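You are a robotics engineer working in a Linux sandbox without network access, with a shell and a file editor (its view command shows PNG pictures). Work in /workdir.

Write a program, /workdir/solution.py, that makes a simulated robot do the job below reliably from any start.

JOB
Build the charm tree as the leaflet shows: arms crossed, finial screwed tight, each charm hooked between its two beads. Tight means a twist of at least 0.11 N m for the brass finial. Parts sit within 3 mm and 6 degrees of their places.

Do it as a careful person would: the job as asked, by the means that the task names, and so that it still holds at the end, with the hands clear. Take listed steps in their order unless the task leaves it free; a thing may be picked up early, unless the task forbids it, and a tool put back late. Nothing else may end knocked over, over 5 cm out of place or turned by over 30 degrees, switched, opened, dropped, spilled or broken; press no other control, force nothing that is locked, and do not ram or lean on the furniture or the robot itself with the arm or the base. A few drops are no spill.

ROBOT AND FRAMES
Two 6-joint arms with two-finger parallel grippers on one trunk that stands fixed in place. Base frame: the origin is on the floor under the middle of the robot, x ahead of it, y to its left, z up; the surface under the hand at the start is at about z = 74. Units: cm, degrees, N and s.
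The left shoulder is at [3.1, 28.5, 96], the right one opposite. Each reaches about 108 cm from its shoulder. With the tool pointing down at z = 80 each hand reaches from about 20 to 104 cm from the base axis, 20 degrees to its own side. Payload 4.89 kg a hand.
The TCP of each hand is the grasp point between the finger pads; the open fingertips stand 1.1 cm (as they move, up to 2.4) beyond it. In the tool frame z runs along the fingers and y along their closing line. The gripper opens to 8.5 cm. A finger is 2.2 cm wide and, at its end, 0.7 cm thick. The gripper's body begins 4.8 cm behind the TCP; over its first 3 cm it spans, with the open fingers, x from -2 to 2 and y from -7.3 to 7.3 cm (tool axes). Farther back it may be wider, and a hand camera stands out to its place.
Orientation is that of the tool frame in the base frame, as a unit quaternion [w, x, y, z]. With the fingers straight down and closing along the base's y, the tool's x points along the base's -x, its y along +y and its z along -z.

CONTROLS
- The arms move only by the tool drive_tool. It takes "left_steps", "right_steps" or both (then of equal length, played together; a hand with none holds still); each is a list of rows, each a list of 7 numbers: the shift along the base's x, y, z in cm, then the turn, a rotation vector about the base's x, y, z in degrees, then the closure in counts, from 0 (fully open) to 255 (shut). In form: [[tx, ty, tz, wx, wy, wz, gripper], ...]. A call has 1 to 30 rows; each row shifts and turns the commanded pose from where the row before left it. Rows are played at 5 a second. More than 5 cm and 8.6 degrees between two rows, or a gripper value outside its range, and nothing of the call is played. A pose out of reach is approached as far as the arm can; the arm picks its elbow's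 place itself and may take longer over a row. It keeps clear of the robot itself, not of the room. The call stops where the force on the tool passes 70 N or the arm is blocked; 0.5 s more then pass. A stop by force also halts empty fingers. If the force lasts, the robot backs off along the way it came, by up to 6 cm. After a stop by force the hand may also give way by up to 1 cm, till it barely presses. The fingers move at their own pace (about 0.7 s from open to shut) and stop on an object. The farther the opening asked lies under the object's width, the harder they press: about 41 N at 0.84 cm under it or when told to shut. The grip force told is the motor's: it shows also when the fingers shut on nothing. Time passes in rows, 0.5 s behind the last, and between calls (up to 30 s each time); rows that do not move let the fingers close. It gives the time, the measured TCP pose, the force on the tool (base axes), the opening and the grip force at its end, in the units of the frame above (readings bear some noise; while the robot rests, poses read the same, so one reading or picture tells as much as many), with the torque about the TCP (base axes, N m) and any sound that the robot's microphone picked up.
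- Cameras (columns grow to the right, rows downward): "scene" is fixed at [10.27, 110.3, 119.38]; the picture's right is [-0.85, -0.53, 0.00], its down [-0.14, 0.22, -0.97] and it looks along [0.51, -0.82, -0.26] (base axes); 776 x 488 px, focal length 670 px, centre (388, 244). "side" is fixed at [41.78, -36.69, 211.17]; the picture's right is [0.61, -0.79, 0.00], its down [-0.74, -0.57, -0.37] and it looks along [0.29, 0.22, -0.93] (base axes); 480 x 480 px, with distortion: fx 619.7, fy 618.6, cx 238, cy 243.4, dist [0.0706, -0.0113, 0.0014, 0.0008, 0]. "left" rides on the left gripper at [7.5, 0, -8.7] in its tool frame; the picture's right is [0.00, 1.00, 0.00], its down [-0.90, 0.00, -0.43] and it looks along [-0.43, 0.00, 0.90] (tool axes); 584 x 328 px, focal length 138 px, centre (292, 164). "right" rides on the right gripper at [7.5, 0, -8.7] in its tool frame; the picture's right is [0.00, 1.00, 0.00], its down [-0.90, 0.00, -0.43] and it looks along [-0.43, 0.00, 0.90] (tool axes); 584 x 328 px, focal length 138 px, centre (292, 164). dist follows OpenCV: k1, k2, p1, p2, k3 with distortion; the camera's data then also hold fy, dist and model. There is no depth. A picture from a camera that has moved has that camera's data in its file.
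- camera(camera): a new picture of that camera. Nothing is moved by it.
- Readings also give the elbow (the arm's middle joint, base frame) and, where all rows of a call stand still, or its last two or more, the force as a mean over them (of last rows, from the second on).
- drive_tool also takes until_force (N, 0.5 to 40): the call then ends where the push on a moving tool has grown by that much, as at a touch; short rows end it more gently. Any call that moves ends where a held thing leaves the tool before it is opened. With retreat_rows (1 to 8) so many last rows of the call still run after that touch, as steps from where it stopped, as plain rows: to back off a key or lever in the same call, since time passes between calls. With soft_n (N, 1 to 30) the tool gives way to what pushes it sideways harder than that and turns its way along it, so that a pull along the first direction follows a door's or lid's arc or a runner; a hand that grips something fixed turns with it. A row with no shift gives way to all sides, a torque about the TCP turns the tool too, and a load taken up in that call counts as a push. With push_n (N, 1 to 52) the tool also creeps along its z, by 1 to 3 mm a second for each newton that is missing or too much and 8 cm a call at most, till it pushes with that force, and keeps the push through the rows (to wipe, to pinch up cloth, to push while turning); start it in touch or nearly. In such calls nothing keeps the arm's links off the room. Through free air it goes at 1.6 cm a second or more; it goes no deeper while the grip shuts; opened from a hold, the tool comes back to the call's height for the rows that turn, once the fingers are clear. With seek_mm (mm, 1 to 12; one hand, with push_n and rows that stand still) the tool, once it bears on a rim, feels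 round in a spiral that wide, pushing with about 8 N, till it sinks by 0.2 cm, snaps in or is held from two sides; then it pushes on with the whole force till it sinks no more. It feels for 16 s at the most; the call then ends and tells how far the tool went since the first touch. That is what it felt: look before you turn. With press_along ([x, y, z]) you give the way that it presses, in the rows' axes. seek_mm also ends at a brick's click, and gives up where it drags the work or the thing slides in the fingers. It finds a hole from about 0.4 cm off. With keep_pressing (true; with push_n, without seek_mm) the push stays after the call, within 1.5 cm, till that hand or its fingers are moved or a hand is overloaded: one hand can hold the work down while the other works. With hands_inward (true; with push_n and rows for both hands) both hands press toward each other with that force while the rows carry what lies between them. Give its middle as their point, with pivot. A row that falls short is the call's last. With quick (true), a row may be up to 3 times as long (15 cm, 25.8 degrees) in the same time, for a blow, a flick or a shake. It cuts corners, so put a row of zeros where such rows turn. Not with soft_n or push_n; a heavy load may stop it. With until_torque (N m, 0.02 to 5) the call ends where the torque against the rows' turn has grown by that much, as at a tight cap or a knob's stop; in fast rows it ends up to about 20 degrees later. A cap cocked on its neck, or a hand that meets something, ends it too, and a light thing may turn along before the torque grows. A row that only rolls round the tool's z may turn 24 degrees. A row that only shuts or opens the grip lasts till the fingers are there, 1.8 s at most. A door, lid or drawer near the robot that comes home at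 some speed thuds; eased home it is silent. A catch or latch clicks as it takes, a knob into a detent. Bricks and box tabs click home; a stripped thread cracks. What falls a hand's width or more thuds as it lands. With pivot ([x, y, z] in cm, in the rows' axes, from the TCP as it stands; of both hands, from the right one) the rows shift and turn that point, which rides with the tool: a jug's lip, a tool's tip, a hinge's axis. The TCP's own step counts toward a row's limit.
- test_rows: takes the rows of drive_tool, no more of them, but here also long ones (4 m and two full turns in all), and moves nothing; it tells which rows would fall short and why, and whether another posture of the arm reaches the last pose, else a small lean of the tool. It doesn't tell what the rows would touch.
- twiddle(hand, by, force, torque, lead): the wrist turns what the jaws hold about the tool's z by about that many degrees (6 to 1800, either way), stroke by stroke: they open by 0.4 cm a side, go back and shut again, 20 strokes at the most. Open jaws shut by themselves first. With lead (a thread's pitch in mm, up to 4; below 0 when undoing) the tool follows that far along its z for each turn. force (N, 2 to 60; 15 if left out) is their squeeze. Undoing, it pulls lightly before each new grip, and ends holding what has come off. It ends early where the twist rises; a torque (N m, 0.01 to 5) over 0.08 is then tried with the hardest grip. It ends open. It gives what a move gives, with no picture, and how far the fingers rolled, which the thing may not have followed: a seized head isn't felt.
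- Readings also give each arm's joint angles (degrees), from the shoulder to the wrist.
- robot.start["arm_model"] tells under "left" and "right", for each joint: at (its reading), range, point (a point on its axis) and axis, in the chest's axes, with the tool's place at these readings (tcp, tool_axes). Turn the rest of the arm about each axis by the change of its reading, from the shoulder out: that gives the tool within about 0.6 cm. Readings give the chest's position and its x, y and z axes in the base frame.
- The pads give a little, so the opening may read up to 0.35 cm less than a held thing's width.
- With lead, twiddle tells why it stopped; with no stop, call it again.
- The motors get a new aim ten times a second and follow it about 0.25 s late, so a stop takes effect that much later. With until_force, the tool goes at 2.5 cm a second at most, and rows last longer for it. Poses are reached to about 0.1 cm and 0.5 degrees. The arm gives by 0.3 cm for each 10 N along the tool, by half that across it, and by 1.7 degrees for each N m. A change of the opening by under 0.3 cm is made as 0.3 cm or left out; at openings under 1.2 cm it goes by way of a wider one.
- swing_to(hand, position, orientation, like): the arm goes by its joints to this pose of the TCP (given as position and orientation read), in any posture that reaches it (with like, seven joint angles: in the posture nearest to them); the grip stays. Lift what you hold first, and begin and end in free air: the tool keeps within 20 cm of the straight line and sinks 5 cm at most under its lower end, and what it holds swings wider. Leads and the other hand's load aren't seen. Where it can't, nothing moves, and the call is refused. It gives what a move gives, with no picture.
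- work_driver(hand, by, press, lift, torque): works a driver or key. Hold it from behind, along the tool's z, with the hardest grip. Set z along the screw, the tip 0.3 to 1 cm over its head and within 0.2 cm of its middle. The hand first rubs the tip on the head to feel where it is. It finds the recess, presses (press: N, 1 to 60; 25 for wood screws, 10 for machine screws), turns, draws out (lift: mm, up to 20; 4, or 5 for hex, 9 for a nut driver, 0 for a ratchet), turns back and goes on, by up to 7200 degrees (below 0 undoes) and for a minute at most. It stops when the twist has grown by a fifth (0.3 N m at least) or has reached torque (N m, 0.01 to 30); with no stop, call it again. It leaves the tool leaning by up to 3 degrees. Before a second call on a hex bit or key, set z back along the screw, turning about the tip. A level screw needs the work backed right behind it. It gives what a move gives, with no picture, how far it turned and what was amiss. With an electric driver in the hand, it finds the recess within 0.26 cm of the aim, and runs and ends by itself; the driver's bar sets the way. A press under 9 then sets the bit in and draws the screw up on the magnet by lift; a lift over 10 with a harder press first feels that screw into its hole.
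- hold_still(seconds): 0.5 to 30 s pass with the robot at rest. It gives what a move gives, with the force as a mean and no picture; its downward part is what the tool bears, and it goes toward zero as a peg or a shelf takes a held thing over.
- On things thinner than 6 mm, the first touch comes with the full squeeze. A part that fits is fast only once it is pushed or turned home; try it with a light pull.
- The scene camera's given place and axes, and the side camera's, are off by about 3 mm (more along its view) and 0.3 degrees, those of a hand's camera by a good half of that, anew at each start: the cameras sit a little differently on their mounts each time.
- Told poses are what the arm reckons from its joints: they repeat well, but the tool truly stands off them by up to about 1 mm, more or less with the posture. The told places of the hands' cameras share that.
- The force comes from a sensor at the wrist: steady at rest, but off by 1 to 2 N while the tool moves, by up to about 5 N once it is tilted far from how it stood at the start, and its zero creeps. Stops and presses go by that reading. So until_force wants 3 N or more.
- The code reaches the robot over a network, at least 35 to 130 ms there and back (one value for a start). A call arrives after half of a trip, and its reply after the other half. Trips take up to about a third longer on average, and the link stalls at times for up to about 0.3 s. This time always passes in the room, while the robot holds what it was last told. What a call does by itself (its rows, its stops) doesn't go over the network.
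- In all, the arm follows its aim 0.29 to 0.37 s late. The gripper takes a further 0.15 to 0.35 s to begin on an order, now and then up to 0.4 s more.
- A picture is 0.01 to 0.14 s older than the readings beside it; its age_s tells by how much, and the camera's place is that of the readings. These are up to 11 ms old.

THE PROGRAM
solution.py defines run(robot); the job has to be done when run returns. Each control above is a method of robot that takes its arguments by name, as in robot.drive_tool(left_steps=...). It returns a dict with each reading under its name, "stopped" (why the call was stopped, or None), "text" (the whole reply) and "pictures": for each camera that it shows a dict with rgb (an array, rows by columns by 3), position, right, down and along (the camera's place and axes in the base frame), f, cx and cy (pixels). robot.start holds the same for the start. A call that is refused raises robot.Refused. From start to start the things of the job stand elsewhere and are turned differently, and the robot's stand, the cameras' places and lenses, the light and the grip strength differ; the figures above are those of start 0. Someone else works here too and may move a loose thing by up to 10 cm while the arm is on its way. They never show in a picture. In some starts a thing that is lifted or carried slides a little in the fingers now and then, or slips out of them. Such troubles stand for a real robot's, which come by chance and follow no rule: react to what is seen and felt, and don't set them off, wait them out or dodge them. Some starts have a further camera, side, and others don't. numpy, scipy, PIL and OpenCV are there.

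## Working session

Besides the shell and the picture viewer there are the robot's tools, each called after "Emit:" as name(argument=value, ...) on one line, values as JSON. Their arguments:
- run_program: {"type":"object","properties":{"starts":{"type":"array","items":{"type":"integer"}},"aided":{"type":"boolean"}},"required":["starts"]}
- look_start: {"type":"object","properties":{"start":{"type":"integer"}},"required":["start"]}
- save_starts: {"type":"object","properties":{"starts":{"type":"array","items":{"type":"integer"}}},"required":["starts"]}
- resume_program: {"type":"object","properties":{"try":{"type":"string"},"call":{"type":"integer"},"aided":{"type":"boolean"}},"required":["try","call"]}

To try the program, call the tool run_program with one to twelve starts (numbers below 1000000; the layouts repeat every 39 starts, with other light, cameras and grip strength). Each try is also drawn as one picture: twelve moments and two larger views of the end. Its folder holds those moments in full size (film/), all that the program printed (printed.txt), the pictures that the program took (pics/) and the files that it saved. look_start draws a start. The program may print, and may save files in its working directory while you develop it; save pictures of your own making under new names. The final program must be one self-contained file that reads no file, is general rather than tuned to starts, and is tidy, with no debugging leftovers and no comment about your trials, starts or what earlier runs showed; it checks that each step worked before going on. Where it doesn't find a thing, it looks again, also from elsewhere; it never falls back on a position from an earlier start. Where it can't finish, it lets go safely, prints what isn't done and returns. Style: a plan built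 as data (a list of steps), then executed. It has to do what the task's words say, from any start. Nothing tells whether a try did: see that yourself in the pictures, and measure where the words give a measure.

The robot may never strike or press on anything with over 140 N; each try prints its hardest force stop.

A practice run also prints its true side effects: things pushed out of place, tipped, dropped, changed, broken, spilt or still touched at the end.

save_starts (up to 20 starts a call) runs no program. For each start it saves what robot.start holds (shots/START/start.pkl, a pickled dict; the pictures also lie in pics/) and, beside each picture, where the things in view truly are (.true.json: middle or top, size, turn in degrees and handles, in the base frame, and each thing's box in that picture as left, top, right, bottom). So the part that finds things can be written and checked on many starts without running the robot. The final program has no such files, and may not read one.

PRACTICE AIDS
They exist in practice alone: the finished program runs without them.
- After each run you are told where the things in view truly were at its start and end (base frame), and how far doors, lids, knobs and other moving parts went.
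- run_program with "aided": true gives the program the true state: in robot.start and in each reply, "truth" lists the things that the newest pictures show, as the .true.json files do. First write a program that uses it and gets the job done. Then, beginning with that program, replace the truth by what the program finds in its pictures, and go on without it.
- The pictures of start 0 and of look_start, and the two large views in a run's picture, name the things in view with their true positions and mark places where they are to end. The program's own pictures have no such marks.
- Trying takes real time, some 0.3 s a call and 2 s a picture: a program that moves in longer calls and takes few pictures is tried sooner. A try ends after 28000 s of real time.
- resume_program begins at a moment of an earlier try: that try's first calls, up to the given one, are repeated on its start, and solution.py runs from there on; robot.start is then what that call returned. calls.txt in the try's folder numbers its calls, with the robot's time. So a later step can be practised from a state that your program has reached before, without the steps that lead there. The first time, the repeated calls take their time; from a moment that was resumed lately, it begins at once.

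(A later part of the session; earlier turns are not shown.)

```bash
cd /workdir && cat src/z_rec.py src/z_drop.py t_state.py t_replay.py t_site.py dev.py lib.py
```

```text
import pickle as _pk, sys as _sys, time as _time, traceback as _tb
_n=[0]; _log=open('log.txt','w'); _calls=[0]; _t0=_time.time()
_KINDS={'round black foot':'foot','red mast':'mast','beaded arm':'arm','red spacer':'spacer','brass finial':'finial','mast block':'mast block','charm block':'charm block','yellow pouch charm':'yellow charm','red ball charm':'red charm','green pouch charm':'green charm','blue ball charm':'blue charm'}
_MID={'foot':1.8,'mast':11.15,'arm':.7,'spacer':2,'finial':1.7,'mast block':1.3,'charm block':1.5}
def _L(self,*a):
    print('%6.1f c%03d'%(self.readings['time'],_calls[0]),*a,file=_log,flush=True)
def _r(a,n=2): return '('+' '.join(('%.'+str(n)+'f')%x for x in a)+')'
def _err(self,thing):
    ts=[t for t in (getattr(self,'truth',None) or []) if _KINDS.get(t['name'])==thing.kind]
    if not ts: return thing.kind+' no truth'
    mid=place(thing.pose,(0,0,_MID.get(thing.kind,-4.52)))
    t=min(ts,key=lambda t:norm(mid-t['centre']))
    sym={'foot':90,'mast':90,'arm':180}.get(thing.kind,360)
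    return '%s err %s yaw %.1f lean %.1f/%s'%(thing.kind,_r(mid-t['centre']),0 if thing.kind in('spacer','finial') else (heading(thing.pose)-t['yaw']+sym/2)%sym-sym/2,lean(thing.pose),t.get('tilt',0))
def _look(self, hand):
    r=self.robot.camera(camera=hand); picture=r['pictures'][hand]
    f=_sys._getframe(1); tag=f.f_code.co_name+'-'+f.f_back.f_code.co_name
    _n[0]+=1
    st=[(t.kind,t.pose,t.seat) for t in self.bench.things]
    held=None if not self.held else (self.held.hand,self.bench.things.index(self.held.thing),self.held.grip,self.held.origin,self.held.seen)
    _pk.dump(dict(picture=picture,tool=self.tool(hand),width=self.width(hand),hand=hand,truth=r.get('truth'),tag=tag,things=st,held=held,edge=self.bench.edge,lenses=self.lenses,time=self.readings['time'],
        site=self.site,results={k:self.bench.things.index(t) for k,t in self.results.items() if t in self.bench.things}),open(f'v{_n[0]:03d}.pkl','wb'))
    self.truth=r.get('truth')
    _L(self,'look v%03d'%_n[0],hand,tag,_r(self.tool(hand)[:3,3],1),'tilt %.0f'%(180-lean(self.tool(hand))))
    view = View(picture, self.tool(hand), self.width(hand))
    return view.correct(*self.lenses[hand]) if hand in self.lenses else view
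Hands.look=_look
def _wrap(cls,name,after=None,before=None):
    old=getattr(cls,name)
    def new(self,*a,**k):
        b=before(self,*a,**k) if before else None
        try: r=old(self,*a,**k)
        except Setback as e:
            _L(self,'SETBACK in',name,e); raise
        if after: after(self,b,r,*a,**k)
        return r
    setattr(cls,name,new)
def _note(self,b,r,reply):
    h=self.held.hand if self.held else None
    if r or 'sound' in reply.get('text','').lower() or 'heard' in reply.get('text','').lower():
        _L(self,'  stop:',(r or '').replace('the force on the tool changed by as much as was asked','FORCE').split('; the commanded')[0][:170],'|',[(k,v) for k,v in reply.items() if 'sound' in k or 'heard' in k], (_r(self.readings[h+'_wrist_force'],1),_r(self.held.thing.pose[:3,3]),self.width(h)) if h else '')
_wrap(Hands,'note',_note)
_wrap(Job,'locate',lambda self,b,r,group,view,spread,**k:_L(self,'  locate',len(group),'moved',_r(group[0].pose[:3,3]-b[:3,3]),_err(self,group[0]),'match %.2f'%(match(group[:1],[view],self.bench.things) or -1)),lambda self,group,*a,**k:group[0].pose)
_wrap(Job,'gauge_grip',lambda self,b,r,view:_L(self,'  gauge',_r(step_between(shift(z=-1.4)@inv(b[0]),shift(z=-1.4)@inv(self.held.grip))),'px %.1f'%self.slid,'before',b[1],'after',_err(self,self.held.thing)),lambda self,view:(self.held.grip,_err(self,self.held.thing)))
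for _nm in('sink','hook'): _wrap(Job,_nm,lambda self,b,r,goal,way:_L(self,'  fitted',r,_r(self.held.thing.pose[:3,3]-goal[:3,3]),'F',_r(self.readings[self.held.hand+'_wrist_force'],1)))
_wrap(Job,'take',lambda self,b,r,*a:_L(self,'  took',self.held.thing.kind,self.held.hand,self.width(self.held.hand),'F',_r(self.readings[self.held.hand+'_wrist_force'],1)))
_wrap(Job,'survey',lambda self,b,r:_L(self,'survey',len(self.bench.things),'things; tree',len(self.bench.tree()),[(k,c-len(self.bench.all(k))) for k,c in STOCK.items() if c!=len(self.bench.all(k))],[t.kind for t in self.bench.things if lean(t.pose)>20]))
_wrap(Hands,'travel_to'); _wrap(Job,'guarded'); _wrap(Job,'feel_grip'); _wrap(Job,'put_back',lambda self,b,r:_L(self,'  put back'))
_wrap(Job,'seen_in_hand',lambda self,b,r,view,guess:_L(self,'  seen',_r(step_between(shift(z=-1.4)@guess,shift(z=-1.4)@r)),_err(self,self.held.thing)))
def _step(step):
    def act(self,s):
        _L(self,'== STEP',s.name,'real %.0f'%(_time.time()-_t0))
        try: step.action(self,s)
        except Setback as e:
            _L(self,'!! FAILED',s.name,e); raise
    return step._replace(action=act)
PLAN=[_step(s) for s in PLAN]
class _Robot:
    def __init__(s,r): s.r=r
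    def __getattr__(s,k):
        v=getattr(s.r,k)
        if k in('drive_tool','twiddle','camera','hold_still','swing_to','test_rows'):
            def f(*a,**kw):
                _calls[0]+=1; r=v(*a,**kw)
                if k=='twiddle': print('   twiddle',kw,r['time'],r['stopped'],r[kw['hand']+'_position'],r['text'][-150:].replace('\n',' '),file=_log,flush=True)
                return r
            return f
        return v
_run=run
def run(robot):
    _run(_Robot(robot)); print('real %.0f'%(_time.time()-_t0),file=_log,flush=True)


def close_lookouts(self, point, count=3):
    obstacles = np.vstack([self.bench.balls(), (*point, 3.0)])
    options = []
    for hand, yaw, tilt, back in product(HANDS, range(0, 360, 30), (-25, 0, 25, 50), (6, 10, 15)):
        pose = shift(*point) @ turn(z=yaw) @ turn(y=-tilt) @ DOWN @ shift(z=-back)
        sight = place(pose, (7.5, 0, -8.7)) - point
        sight /= norm(sight)
        cost = strain(hand, [pose], WIDE_OPEN, obstacles, self.bench.edge) + back / 5
        cost += 5 * (apart(chain(point + 3 * sight, point + 14 * sight, 1.0), self.bench.balls()) < 0) + 3 * (sight[2] < 0.55)
        if cost < np.inf:
            options.append((cost, hand, pose, sight))
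    chosen = []
    while options and len(chosen) < count:
        chosen.append(min(options, key=lambda o: o[0] + sum(0.5 * (o[1] != c[1]) + max(0, 50 - angle(o[3], c[3])) / 8 for c in chosen)))
    return [(hand, pose) for _, hand, pose, _ in chosen]


def run(robot):
    robot = _Robot(robot)
    job = Job(robot, PLAN); job.survey()
    rng = np.random.default_rng(int(abs(job.bench.all('foot')[0].pose[0, 3]) * 100))
    foot = job.bench.all('foot')[0]
    for kind in ['spacer', 'finial', 'arm', 'mast'] + [c + ' charm' for c in CHARMS] * 2:
        try:
            z = {'mast': 79, 'arm': 99, 'spacer': 99, 'finial': 99}.get(kind, 93)
            x, y = rng.uniform(job.bench.edge + 10, job.bench.edge + 18), rng.uniform(-8, 20)
            goals = [(shift(x + dx, y + dy, z + 4) @ turn(z=yaw), 0) for yaw in (45, 135, 225, 315) for dx, dy in ((0, 0), (0, 10), (0, -10))]
            job.take(job.bench.loose(kind), goals, SETTING)
            hand, thing = job.held.hand, job.held.thing
            goal = job.aim(goals, SETTING) @ job.held.grip
            job.park(other(hand))
            way = np.vstack(job.way_to(hand, goal))
            k = int(len(way) * max(0, rng.uniform(-0.25, 1)))
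            poses = [job.tool(hand)]
            for pose in way[:k + 1:2]: poses += line(poses[-1], pose, 4.5, 8.4)
            job.play(hand, poses[1:], pause=0)
            _L(job, 'DROP', kind, _r(thing.pose[:3, 3], 1))
            job.open(hand, thing.model.width + 1.0); job.bench.things.remove(thing)
            job.slide(hand, job.tool(hand) @ shift(z=-3)); job.note(robot.hold_still(seconds=3))
            job.look(hand)
        except (Setback, TypeError, ValueError) as e:
            _L(job, 'FAILED', kind, e)
            if job.held: job.bench.things.remove(job.held.thing); job.open(job.held.hand)
    seen = {}
    for look in LOOKOUTS + FURTHER_LOOKOUTS:
        job.look_around([look])
    truth = robot.camera(camera='scene').get('truth') or []
    _pk.dump(truth, open('truth.pkl', 'wb'))
    for t in truth:
        _L(job, 'TRUE', t['name'], t['centre'], t['yaw'], t.get('tilt'))
    for t in truth:
        if t['name'] in _KINDS and 'charm' in t['name'] and 'block' not in t['name'] and t.get('tilt', 0) < 20 and t['centre'][2] > 74:
            job.bench.things.append(Thing(_KINDS[t['name']], shift(*t['centre']) @ shift(z=4.5)))
    for t in truth:
        if t['name'] in _KINDS and t.get('tilt', 0) > 20 and t['centre'][2] > 74:
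            for hand, pose in close_lookouts(job, np.array(t['centre'])):
                try:
                    job.go(hand, pose); job.open(hand); _L(job, 'CLOSE', t['name'], t['centre']); job.look(hand)
                except Setback as e:
                    pass
    for hand in HANDS: job.park(hand)
import pickle
from dev import *
class FakeRobot:
    start={}
def job_at(f,other_tool=None):
    r=pickle.load(open(f,'rb'))
    j=Job(FakeRobot(),PLAN); things=[]
    for k,p,s in r['things']:
        t=Thing(k,p); t.seat=s; things.append(t)
    j.bench=Bench(things,r['edge']); j.site=r['site']; j.results={k:things[i] for k,i in r['results'].items()}; j.lenses=r['lenses']
    if r['held']: j.held=Hold(r['held'][0],things[r['held'][1]],r['held'][2],*(list(r['held'][3:])+[None,None])[:2])
    set_tool(j,r['hand'],r['tool'],r['width']); set_tool(j,other(r['hand']),PARKED[other(r['hand'])],8.5)
    v=View(r['picture'],r['tool'],r['width'])
    if r['hand'] in j.lenses: v.correct(*j.lenses[r['hand']])
    return j,v,r
def set_tool(j,h,T,w):
    j.readings[h+'_position']=T[:3,3]; j.readings[h+'_orientation']=Rotation.from_matrix(T[:3,:3]).as_quat(scalar_first=True); j.readings[h+'_grip_width']=w
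from t_state import *
from t_find import load_views
import glob,sys
MID={'foot':1.8,'mast':11.15,'arm':.7,'spacer':2,'finial':1.7,'mast block':1.3,'charm block':1.5}
def terr(thing,truth,pose=None):
    ts=[t for t in truth if KINDS.get(t['name'])==thing.kind]
    if not ts: return np.full(3,np.nan)
    mid=place(thing.pose if pose is None else pose,(0,0,MID.get(thing.kind,-4.52)))
    t=min(ts,key=lambda t:norm(mid-t['centre'])); return mid-t['centre']
def replay(folder,out,verbose=False):
    lenses=load_views(folder)[1]; last=None; hover=np.zeros(3)
    for f in sorted(glob.glob(folder+'/v[0-9]*.pkl'))[6:]:
        j,v,r=job_at(f); v=View(r['picture'],r['tool'],r['width']).correct(*lenses[r['hand']]); j.lenses=lenses
        R=r['tool'][:3,:3]; flat=lambda e:np.r_[(e*(1,1,0))@R[:,1], np.cross(R[:,1],(0,0,1))@e, e[2]]
        tag=r['tag'].split('-')[0]
        if tag=='take' and not j.held:
            p=place(r['tool'],(0,0,7.5)); t=min([t for t in j.bench.things if t.seat is None and 'block' not in t.kind],key=lambda t:(norm(t.balls()[:,:3]-p,axis=1)).min())
            if norm(terr(t,r['truth']))>1: continue
            try: j.locate_loose(t,v) if hasattr(j,'locate_loose') else j.locate([t],v,(0.4,0.4,0,0,0,2 if t.kind=='arm' else 0))
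            except Setback as e: print(f,e)
            out.setdefault('hover '+t.kind.split()[-1],[]).append((flat(terr(t,r['truth'])),f))
        elif tag=='take':
            t=j.held.thing; e0=terr(t,r['truth']); true=shift(*-e0)@t.pose
            last=j.seen_in_hand(v,inv(r['tool'])@true); ref=inv(r['tool'])@true
            out.setdefault('grip '+t.kind.split()[-1],[]).append((step_between(shift(z=-1.4)@ref,shift(z=-1.4)@last)[[0,2,4]],f))
        elif tag in('build_in','set_down') and j.held and last is not None:
            t=j.held.thing; now=j.seen_in_hand(v,last)
            P=now@inv(last)@ref
            out.setdefault('slide '+t.kind.split()[-1],[]).append((np.r_[(terr(t,r['truth'],r['tool']@P)@R)[[0,2]],step_between(last,now)[4]],f))
            if tag=='build_in':
                step=next(s for s in PLAN if s.name not in j.results and s.kind)
                part=j.results[step.on]; focus=(j.frame(step.on)@step.seat@step.way[1])[:3,3]
                try: j.locate_tree(step.on,v,focus)
                except Setback as e: print(f,e)
                e=terr(part,r['truth'])
                if part.kind=='mast':
                    e=e+(place(part.pose,(0,0,22))-place(part.pose,(0,0,11.15)))*(1,1,0)
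                out.setdefault('tree '+part.kind,[]).append((flat(e),f))
if __name__=='__main__':
    np.set_printoptions(precision=2,suppress=True,linewidth=200)
    out={}
    for folder in sys.argv[1:]: replay(folder,out)
    for k in sorted(out):
        a=np.array([x for x,f in out[k]]); ok=np.isfinite(a).all(1); a=a[ok]; fs=[f for (x,f),o in zip(out[k],ok) if o]
        w=np.argmax(abs(a[:,:2]).max(1))
        print('%-13s n%3d'%(k,len(a)),'mean',a.mean(0),'sd',a.std(0),'worst',a[w],fs[w][5:])
from dev import *
import time,sys
for s in map(int,sys.argv[1:]):
    b=layout(s); t=time.time(); site=b.choose_site(PLAN); t=time.time()-t
    if site is None: print(s,'NONE'); continue
    c=b.rehearse(PLAN,site,1e9)
    b.all('foot')[0].pose=site; b.all('foot')[0].seat=np.eye(4)
    tr=next(b.transfers(b.loose('mast'),goals_for(PLAN[1],site),PLAN[1].way),None)
    print(s,'%.0fs'%t,np.round(site[:2,3],1),round(heading(site)),'cost %.1f'%c,'aside',len(b.in_the_way(site)),'mast',None if tr is None else ('%.1f'%tr.cost,tr.hand,'tilt %.0f'%(180-lean(tr.grip.pose)),np.round(tr.grip.pose[:3,3],1),tr.grip.askew),flush=True)
from lib import *
import tools
KINDS={'round black foot':'foot','red mast':'mast','beaded arm':'arm','red spacer':'spacer','brass finial':'finial','mast block':'mast block','charm block':'charm block','yellow pouch charm':'yellow charm','red ball charm':'red charm','green pouch charm':'green charm','blue ball charm':'blue charm'}
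def true_thing(t):
    k=KINDS[t['name']]; c=t['centre']; z=c[2]-t['size'][2]/2
    if k.endswith('charm'): z+=10.0
    return Thing(k,shift(c[0],c[1],z)@turn(z=t['yaw']))
def true_bench(s,edge):
    return Bench([true_thing(t) for t in tools.truth(s) if t['name'] in KINDS],edge)
import json
EDGES={int(k):v for k,v in json.load(open('/workdir/edges.json')).items()}
def layout(s):
    b=true_bench(s%39,EDGES[s%39])
    if not b.all('mast block'): b.things.append(Thing('mast block',shift(z=-.7)@b.all('mast')[0].pose))
    if not b.all('charm block'):
        c=[t for t in b.things if t.kind.endswith('charm')]; p=np.mean([t.pose[:3,3] for t in c],0)
        b.things.append(Thing('charm block',shift(p[0],p[1],74)@turn(z=heading(c[0].pose))))
    return b
def tool_of(d,h):
    T=np.eye(4); T[:3,:3]=Rotation.from_quat(d[h+'_orientation'],scalar_first=True).as_matrix(); T[:3,3]=d[h+'_position']; return T
def overlay(v,things,k=3,box=None,gamma=.75,extra=None):
    shapes,shown=v.draw(things)
    im=cv2.resize(np.clip((v.picture['rgb']/255.)**gamma*255,0,255).astype(np.uint8),None,fx=k,fy=k,interpolation=cv2.INTER_CUBIC)
    for i,s in enumerate(shapes):
        if s.thing is not None and (shown==i).any(): cv2.polylines(im,[((s.pixels+.5)*k*16-8).astype(np.int32)],True,(0,255,255),1,cv2.LINE_AA,4)
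    if extra is not None:
        for p,c in extra:
            for q in p: cv2.circle(im,tuple(((q+.5)*k).astype(int)),1,c,-1)
    if box is not None: im=im[max(0,int(box[1]*k)):int(box[3]*k),max(0,int(box[0]*k)):int(box[2]*k)]
    return im
import glob as _g
for _f in sorted(_g.glob('/workdir/src/[a-y]_*.py')): exec(compile(open(_f).read(),_f,'exec'))
```

```bash
cd /workdir && grep -E "gauge|FAILED|SETBACK|left the tool|took|fitted" runs/013_start1/log.txt | head -40; echo; grep -E -A3 "left the tool" runs/013_start5/log.txt | cut -c1-260; echo; cat runs/013_start*/log.txt | grep locate | awk '{for(i=1;i<=NF;i++) if($i=="err"){k=$(i-1); if(k=="charm")k=$(i-2)}; print k,$NF}' | sort | python3 -c "
import sys,collections,numpy as np
d=collections.defaultdict(list)
for l in sys.stdin:
    k,v=l.split(); d[k].append(float(v))
for k,v in d.items(): print(k,len(v),np.percentile(v,[0,2,10,50,90]).round(2))
"; cat t_any.py t_close.py t_find.py
```

```text
  68.8 c024   took foot right 3.99 F (0.7 -0.2 -12.8)
  70.6 c025   stop: stopped in row 6 (right hand): the held thing left the tool | [] ('(0.8 0.1 -0.4)', '(72.93 -7.98 75.53)', 2.38)
  70.6 c025 SETBACK in travel_to the right hand did not arrive: stopped in row 6 (right hand): the held thing left the tool; the commanded pose is now the measured one
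  70.6 c025 !! FAILED foot the right hand did not arrive: stopped in row 6 (right hand): the held thing left the tool; the commanded pose is now the measured one
 139.1 c051   took foot right 3.99 F (0.4 0.3 -12.5)
 140.7 c053   gauge (0.00 0.00 0.00 0.00 0.00 0.00) px 0.2 before foot err (0.02 -0.02 0.01) yaw 0.2 lean 0.2/0 after foot err (0.02 -0.02 0.01) yaw 0.2 lean 0.2/0
 144.8 c055   fitted True (-0.04 0.02 0.01) F (-1.2 -0.6 -9.3)
 171.7 c068   took mast left 1.95 F (-3.1 -1.9 0.0)
 175.8 c070   gauge (0.00 0.00 0.00 0.00 0.00 0.00) px 0.2 before mast err (0.17 -0.90 2.29) yaw 0.4 lean 1.2/14 after mast err (0.17 -0.90 2.29) yaw 0.4 lean 1.2/14
 239.9 c111   fitted False (-0.12 -0.14 3.19) F (1.7 0.1 1.2)
 241.1 c113   gauge (0.00 0.00 0.00 0.00 0.00 0.00) px 0.2 before mast err (0.32 -1.31 2.62) yaw 7.6 lean 0.4/13 after mast err (0.32 -1.31 2.62) yaw 7.6 lean 0.4/13
 304.8 c154   fitted False (-0.02 -0.20 3.29) F (2.9 0.6 1.6)
 304.8 c154 !! FAILED mast the mast does not go on
 308.9 c156   gauge (0.00 0.00 0.00 0.00 0.00 0.00) px 0.4 before mast err (1.81 -0.84 2.71) yaw 6.4 lean 0.9/13 after mast err (1.81 -0.84 2.71) yaw 6.4 lean 0.9/13
 374.3 c196   fitted False (0.07 0.02 3.52) F (-2.6 -1.4 0.1)
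 439.9 c228 SETBACK in take no such part is seen within reach
 439.9 c228 !! FAILED mast no such part is seen within reach
 491.1 c255 SETBACK in take no such part is seen within reach
 491.1 c255 !! FAILED mast no such part is seen within reach
 542.3 c282 SETBACK in take no such part is seen within reach
 542.3 c282 !! FAILED mast no such part is seen within reach
 593.3 c309 SETBACK in take no such part is seen within reach
 593.3 c309 !! FAILED mast no such part is seen within reach

 136.8 c058   stop: stopped in row 7 (left hand): the held thing left the tool | [] ('(-0.6 0.0 0.7)', '(79.03 32.07 77.12)', 0.0)
 136.8 c058 SETBACK in feel_grip the arm is not rightly in the fingers
 136.8 c058 SETBACK in take the arm is not rightly in the fingers
 136.8 c058 !! FAILED lower arm the arm is not rightly in the fingers

from t_close import *
from t_replay import MID
import time,sys
np.set_printoptions(precision=2,suppress=True,linewidth=200)
def world(d,c):
    """other things as known: upright ones from truth, blocks from the record"""
    tr=pickle.load(open(d+'/truth.pkl','rb')); out=[]
    for t in tr:
        if t['name'] in KINDS and 'block' not in t['name'] and t.get('tilt',0) in(0,1,2,180) and norm(np.subtract(t['centre'],c))>.2: out.append(true_thing(t))
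    return out,next(t for t in tr if norm(np.subtract(t['centre'],c))<.2)
ims=[]; rng=np.random.default_rng(1)
for kind,c,fs in close_sets():
    if len(sys.argv)>1 and not re.search(sys.argv[1],kind): continue
    js=[job_at(f) for f in fs]; views=[x[1] for x in js]
    things,t=world(fs[0].rsplit('/',1)[0],c); things+=[x for x in js[0][0].bench.things if 'block' in x.kind]
    th=Thing(kind,shift(*(c+rng.normal(0,.7,3)-MODELS[kind].middle)))
    t0=time.time(); m=find_any_way_up(th,views,things)
    print(fs[0][8:-4],kind,'match %.2f'%m,'err',place(th.pose,(0,0,MID.get(kind,-4.52)))-c,'lean %.0f/%d'%(lean(th.pose),t['tilt']),'yaw %.0f/%d'%(heading(th.pose),t['yaw']),'%.1fs'%(time.time()-t0))
    v=views[0]; p=np.clip(v.project(c)[0].astype(int),60,(523,267)); ims.append(overlay(v,[th],2,(p[0]-60,p[1]-60,p[0]+60,p[1]+60),gamma=.7))
while len(ims)%6: ims.append(ims[0]*0)
cv2.imwrite('v/a.png',np.vstack([np.hstack(ims[i:i+6]) for i in range(0,len(ims),6)])[...,::-1])
from t_state import *
import glob,re
def close_sets():
    out=[]
    for d in sorted(glob.glob('runs/014_start*')):
        L=open(d+'/log.txt').read().split('\n'); cur={}
        for a,b in zip(L,L[1:]):
            if 'CLOSE' in a:
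                m=re.search(r'CLOSE (.*) (\[.*\])',a); cur.setdefault((m[1],m[2]),[]).append(d+'/'+b.split()[3]+'.pkl')
        out+=[(KINDS[n],np.array(eval(c)),fs) for (n,c),fs in cur.items()]
    return out
if __name__=='__main__':
    ims=[]
    for kind,c,fs in close_sets():
        if 'charm' not in kind and 'finial' not in kind: continue
        for f in fs[:2]:
            j,v,r=job_at(f); p=v.project(c)[0].astype(int); p=np.clip(p,60,(523,267))
            ims.append(overlay(v,[],2,(p[0]-60,p[1]-60,p[0]+60,p[1]+60),gamma=.7))
    while len(ims)%6: ims.append(ims[0]*0)
    cv2.imwrite('v/a.png',np.vstack([np.hstack(ims[i:i+6]) for i in range(0,len(ims),6)])[...,::-1])
import sys,glob,pickle,time,os
from dev import *
def load_views(folder,n=6):
    recs=[pickle.load(open(f,'rb')) for f in sorted(glob.glob(folder+'/v0*.pkl'))[:n]]
    views={h:[View(r['picture'],r['tool'],r['width']) for r in recs if r['hand']==h] for h in HANDS}
    lenses={}
    for h in HANDS:
        white=table_white(views[h]); off=mount_offset([v.correct(white,np.zeros(3)) for v in views[h]])
        lenses[h]=white,off
        for v in views[h]: v.correct(1,off)
    return views['left']+views['right'],lenses,recs
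def compare(bench,true):
    out=[];used=set()
    for t in true.things:
        c=[x for x in bench.all(t.kind) if id(x) not in used]
        if not c: out.append(f'MISSING {t.kind}');continue
        x=min(c,key=lambda x:gap(x.pose,t.pose)); used.add(id(x))
        d=x.pose[:3,3]-t.pose[:3,3]
        sym={'foot':90,'mast':90,'arm':180,'mast block':90,'charm block':180}.get(t.kind,360)
        dy=(heading(x.pose)-heading(t.pose)+sym/2)%sym-sym/2
        if t.kind in('spacer','finial'): dy=0
        out.append((t.kind,d,dy,lean(x.pose)))
    return out
if __name__=='__main__':
    for folder in sys.argv[1:]:
        s=int(folder.split('start')[1])
        t0=time.time()
        views,lenses,recs=load_views(folder)
        b=Bench((),*table_span(views)); take_stock(views,b)
        true=layout(s)
        res=compare(b,true)
        print(s,'edge',b.edge,true.edge,b.ends,'t %.1f'%(time.time()-t0), 'mean',np.round(np.mean([r[1] for r in res if not isinstance(r,str) and norm(r[1])<1],0),2))
        for r in res:
            if isinstance(r,str): print('   ',r)
            elif norm(r[1])>0.35 or abs(r[2])>3 or r[3]>1: print('   ',r[0],np.round(r[1],2),round(r[2],1),round(r[3]))Traceback (most recent call last):
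  File "<string>", line 5, in <module>
    k,v=l.split(); d[k].append(float(v))
                               ~~~~~^^^
ValueError: could not convert string to float: 'be'
```

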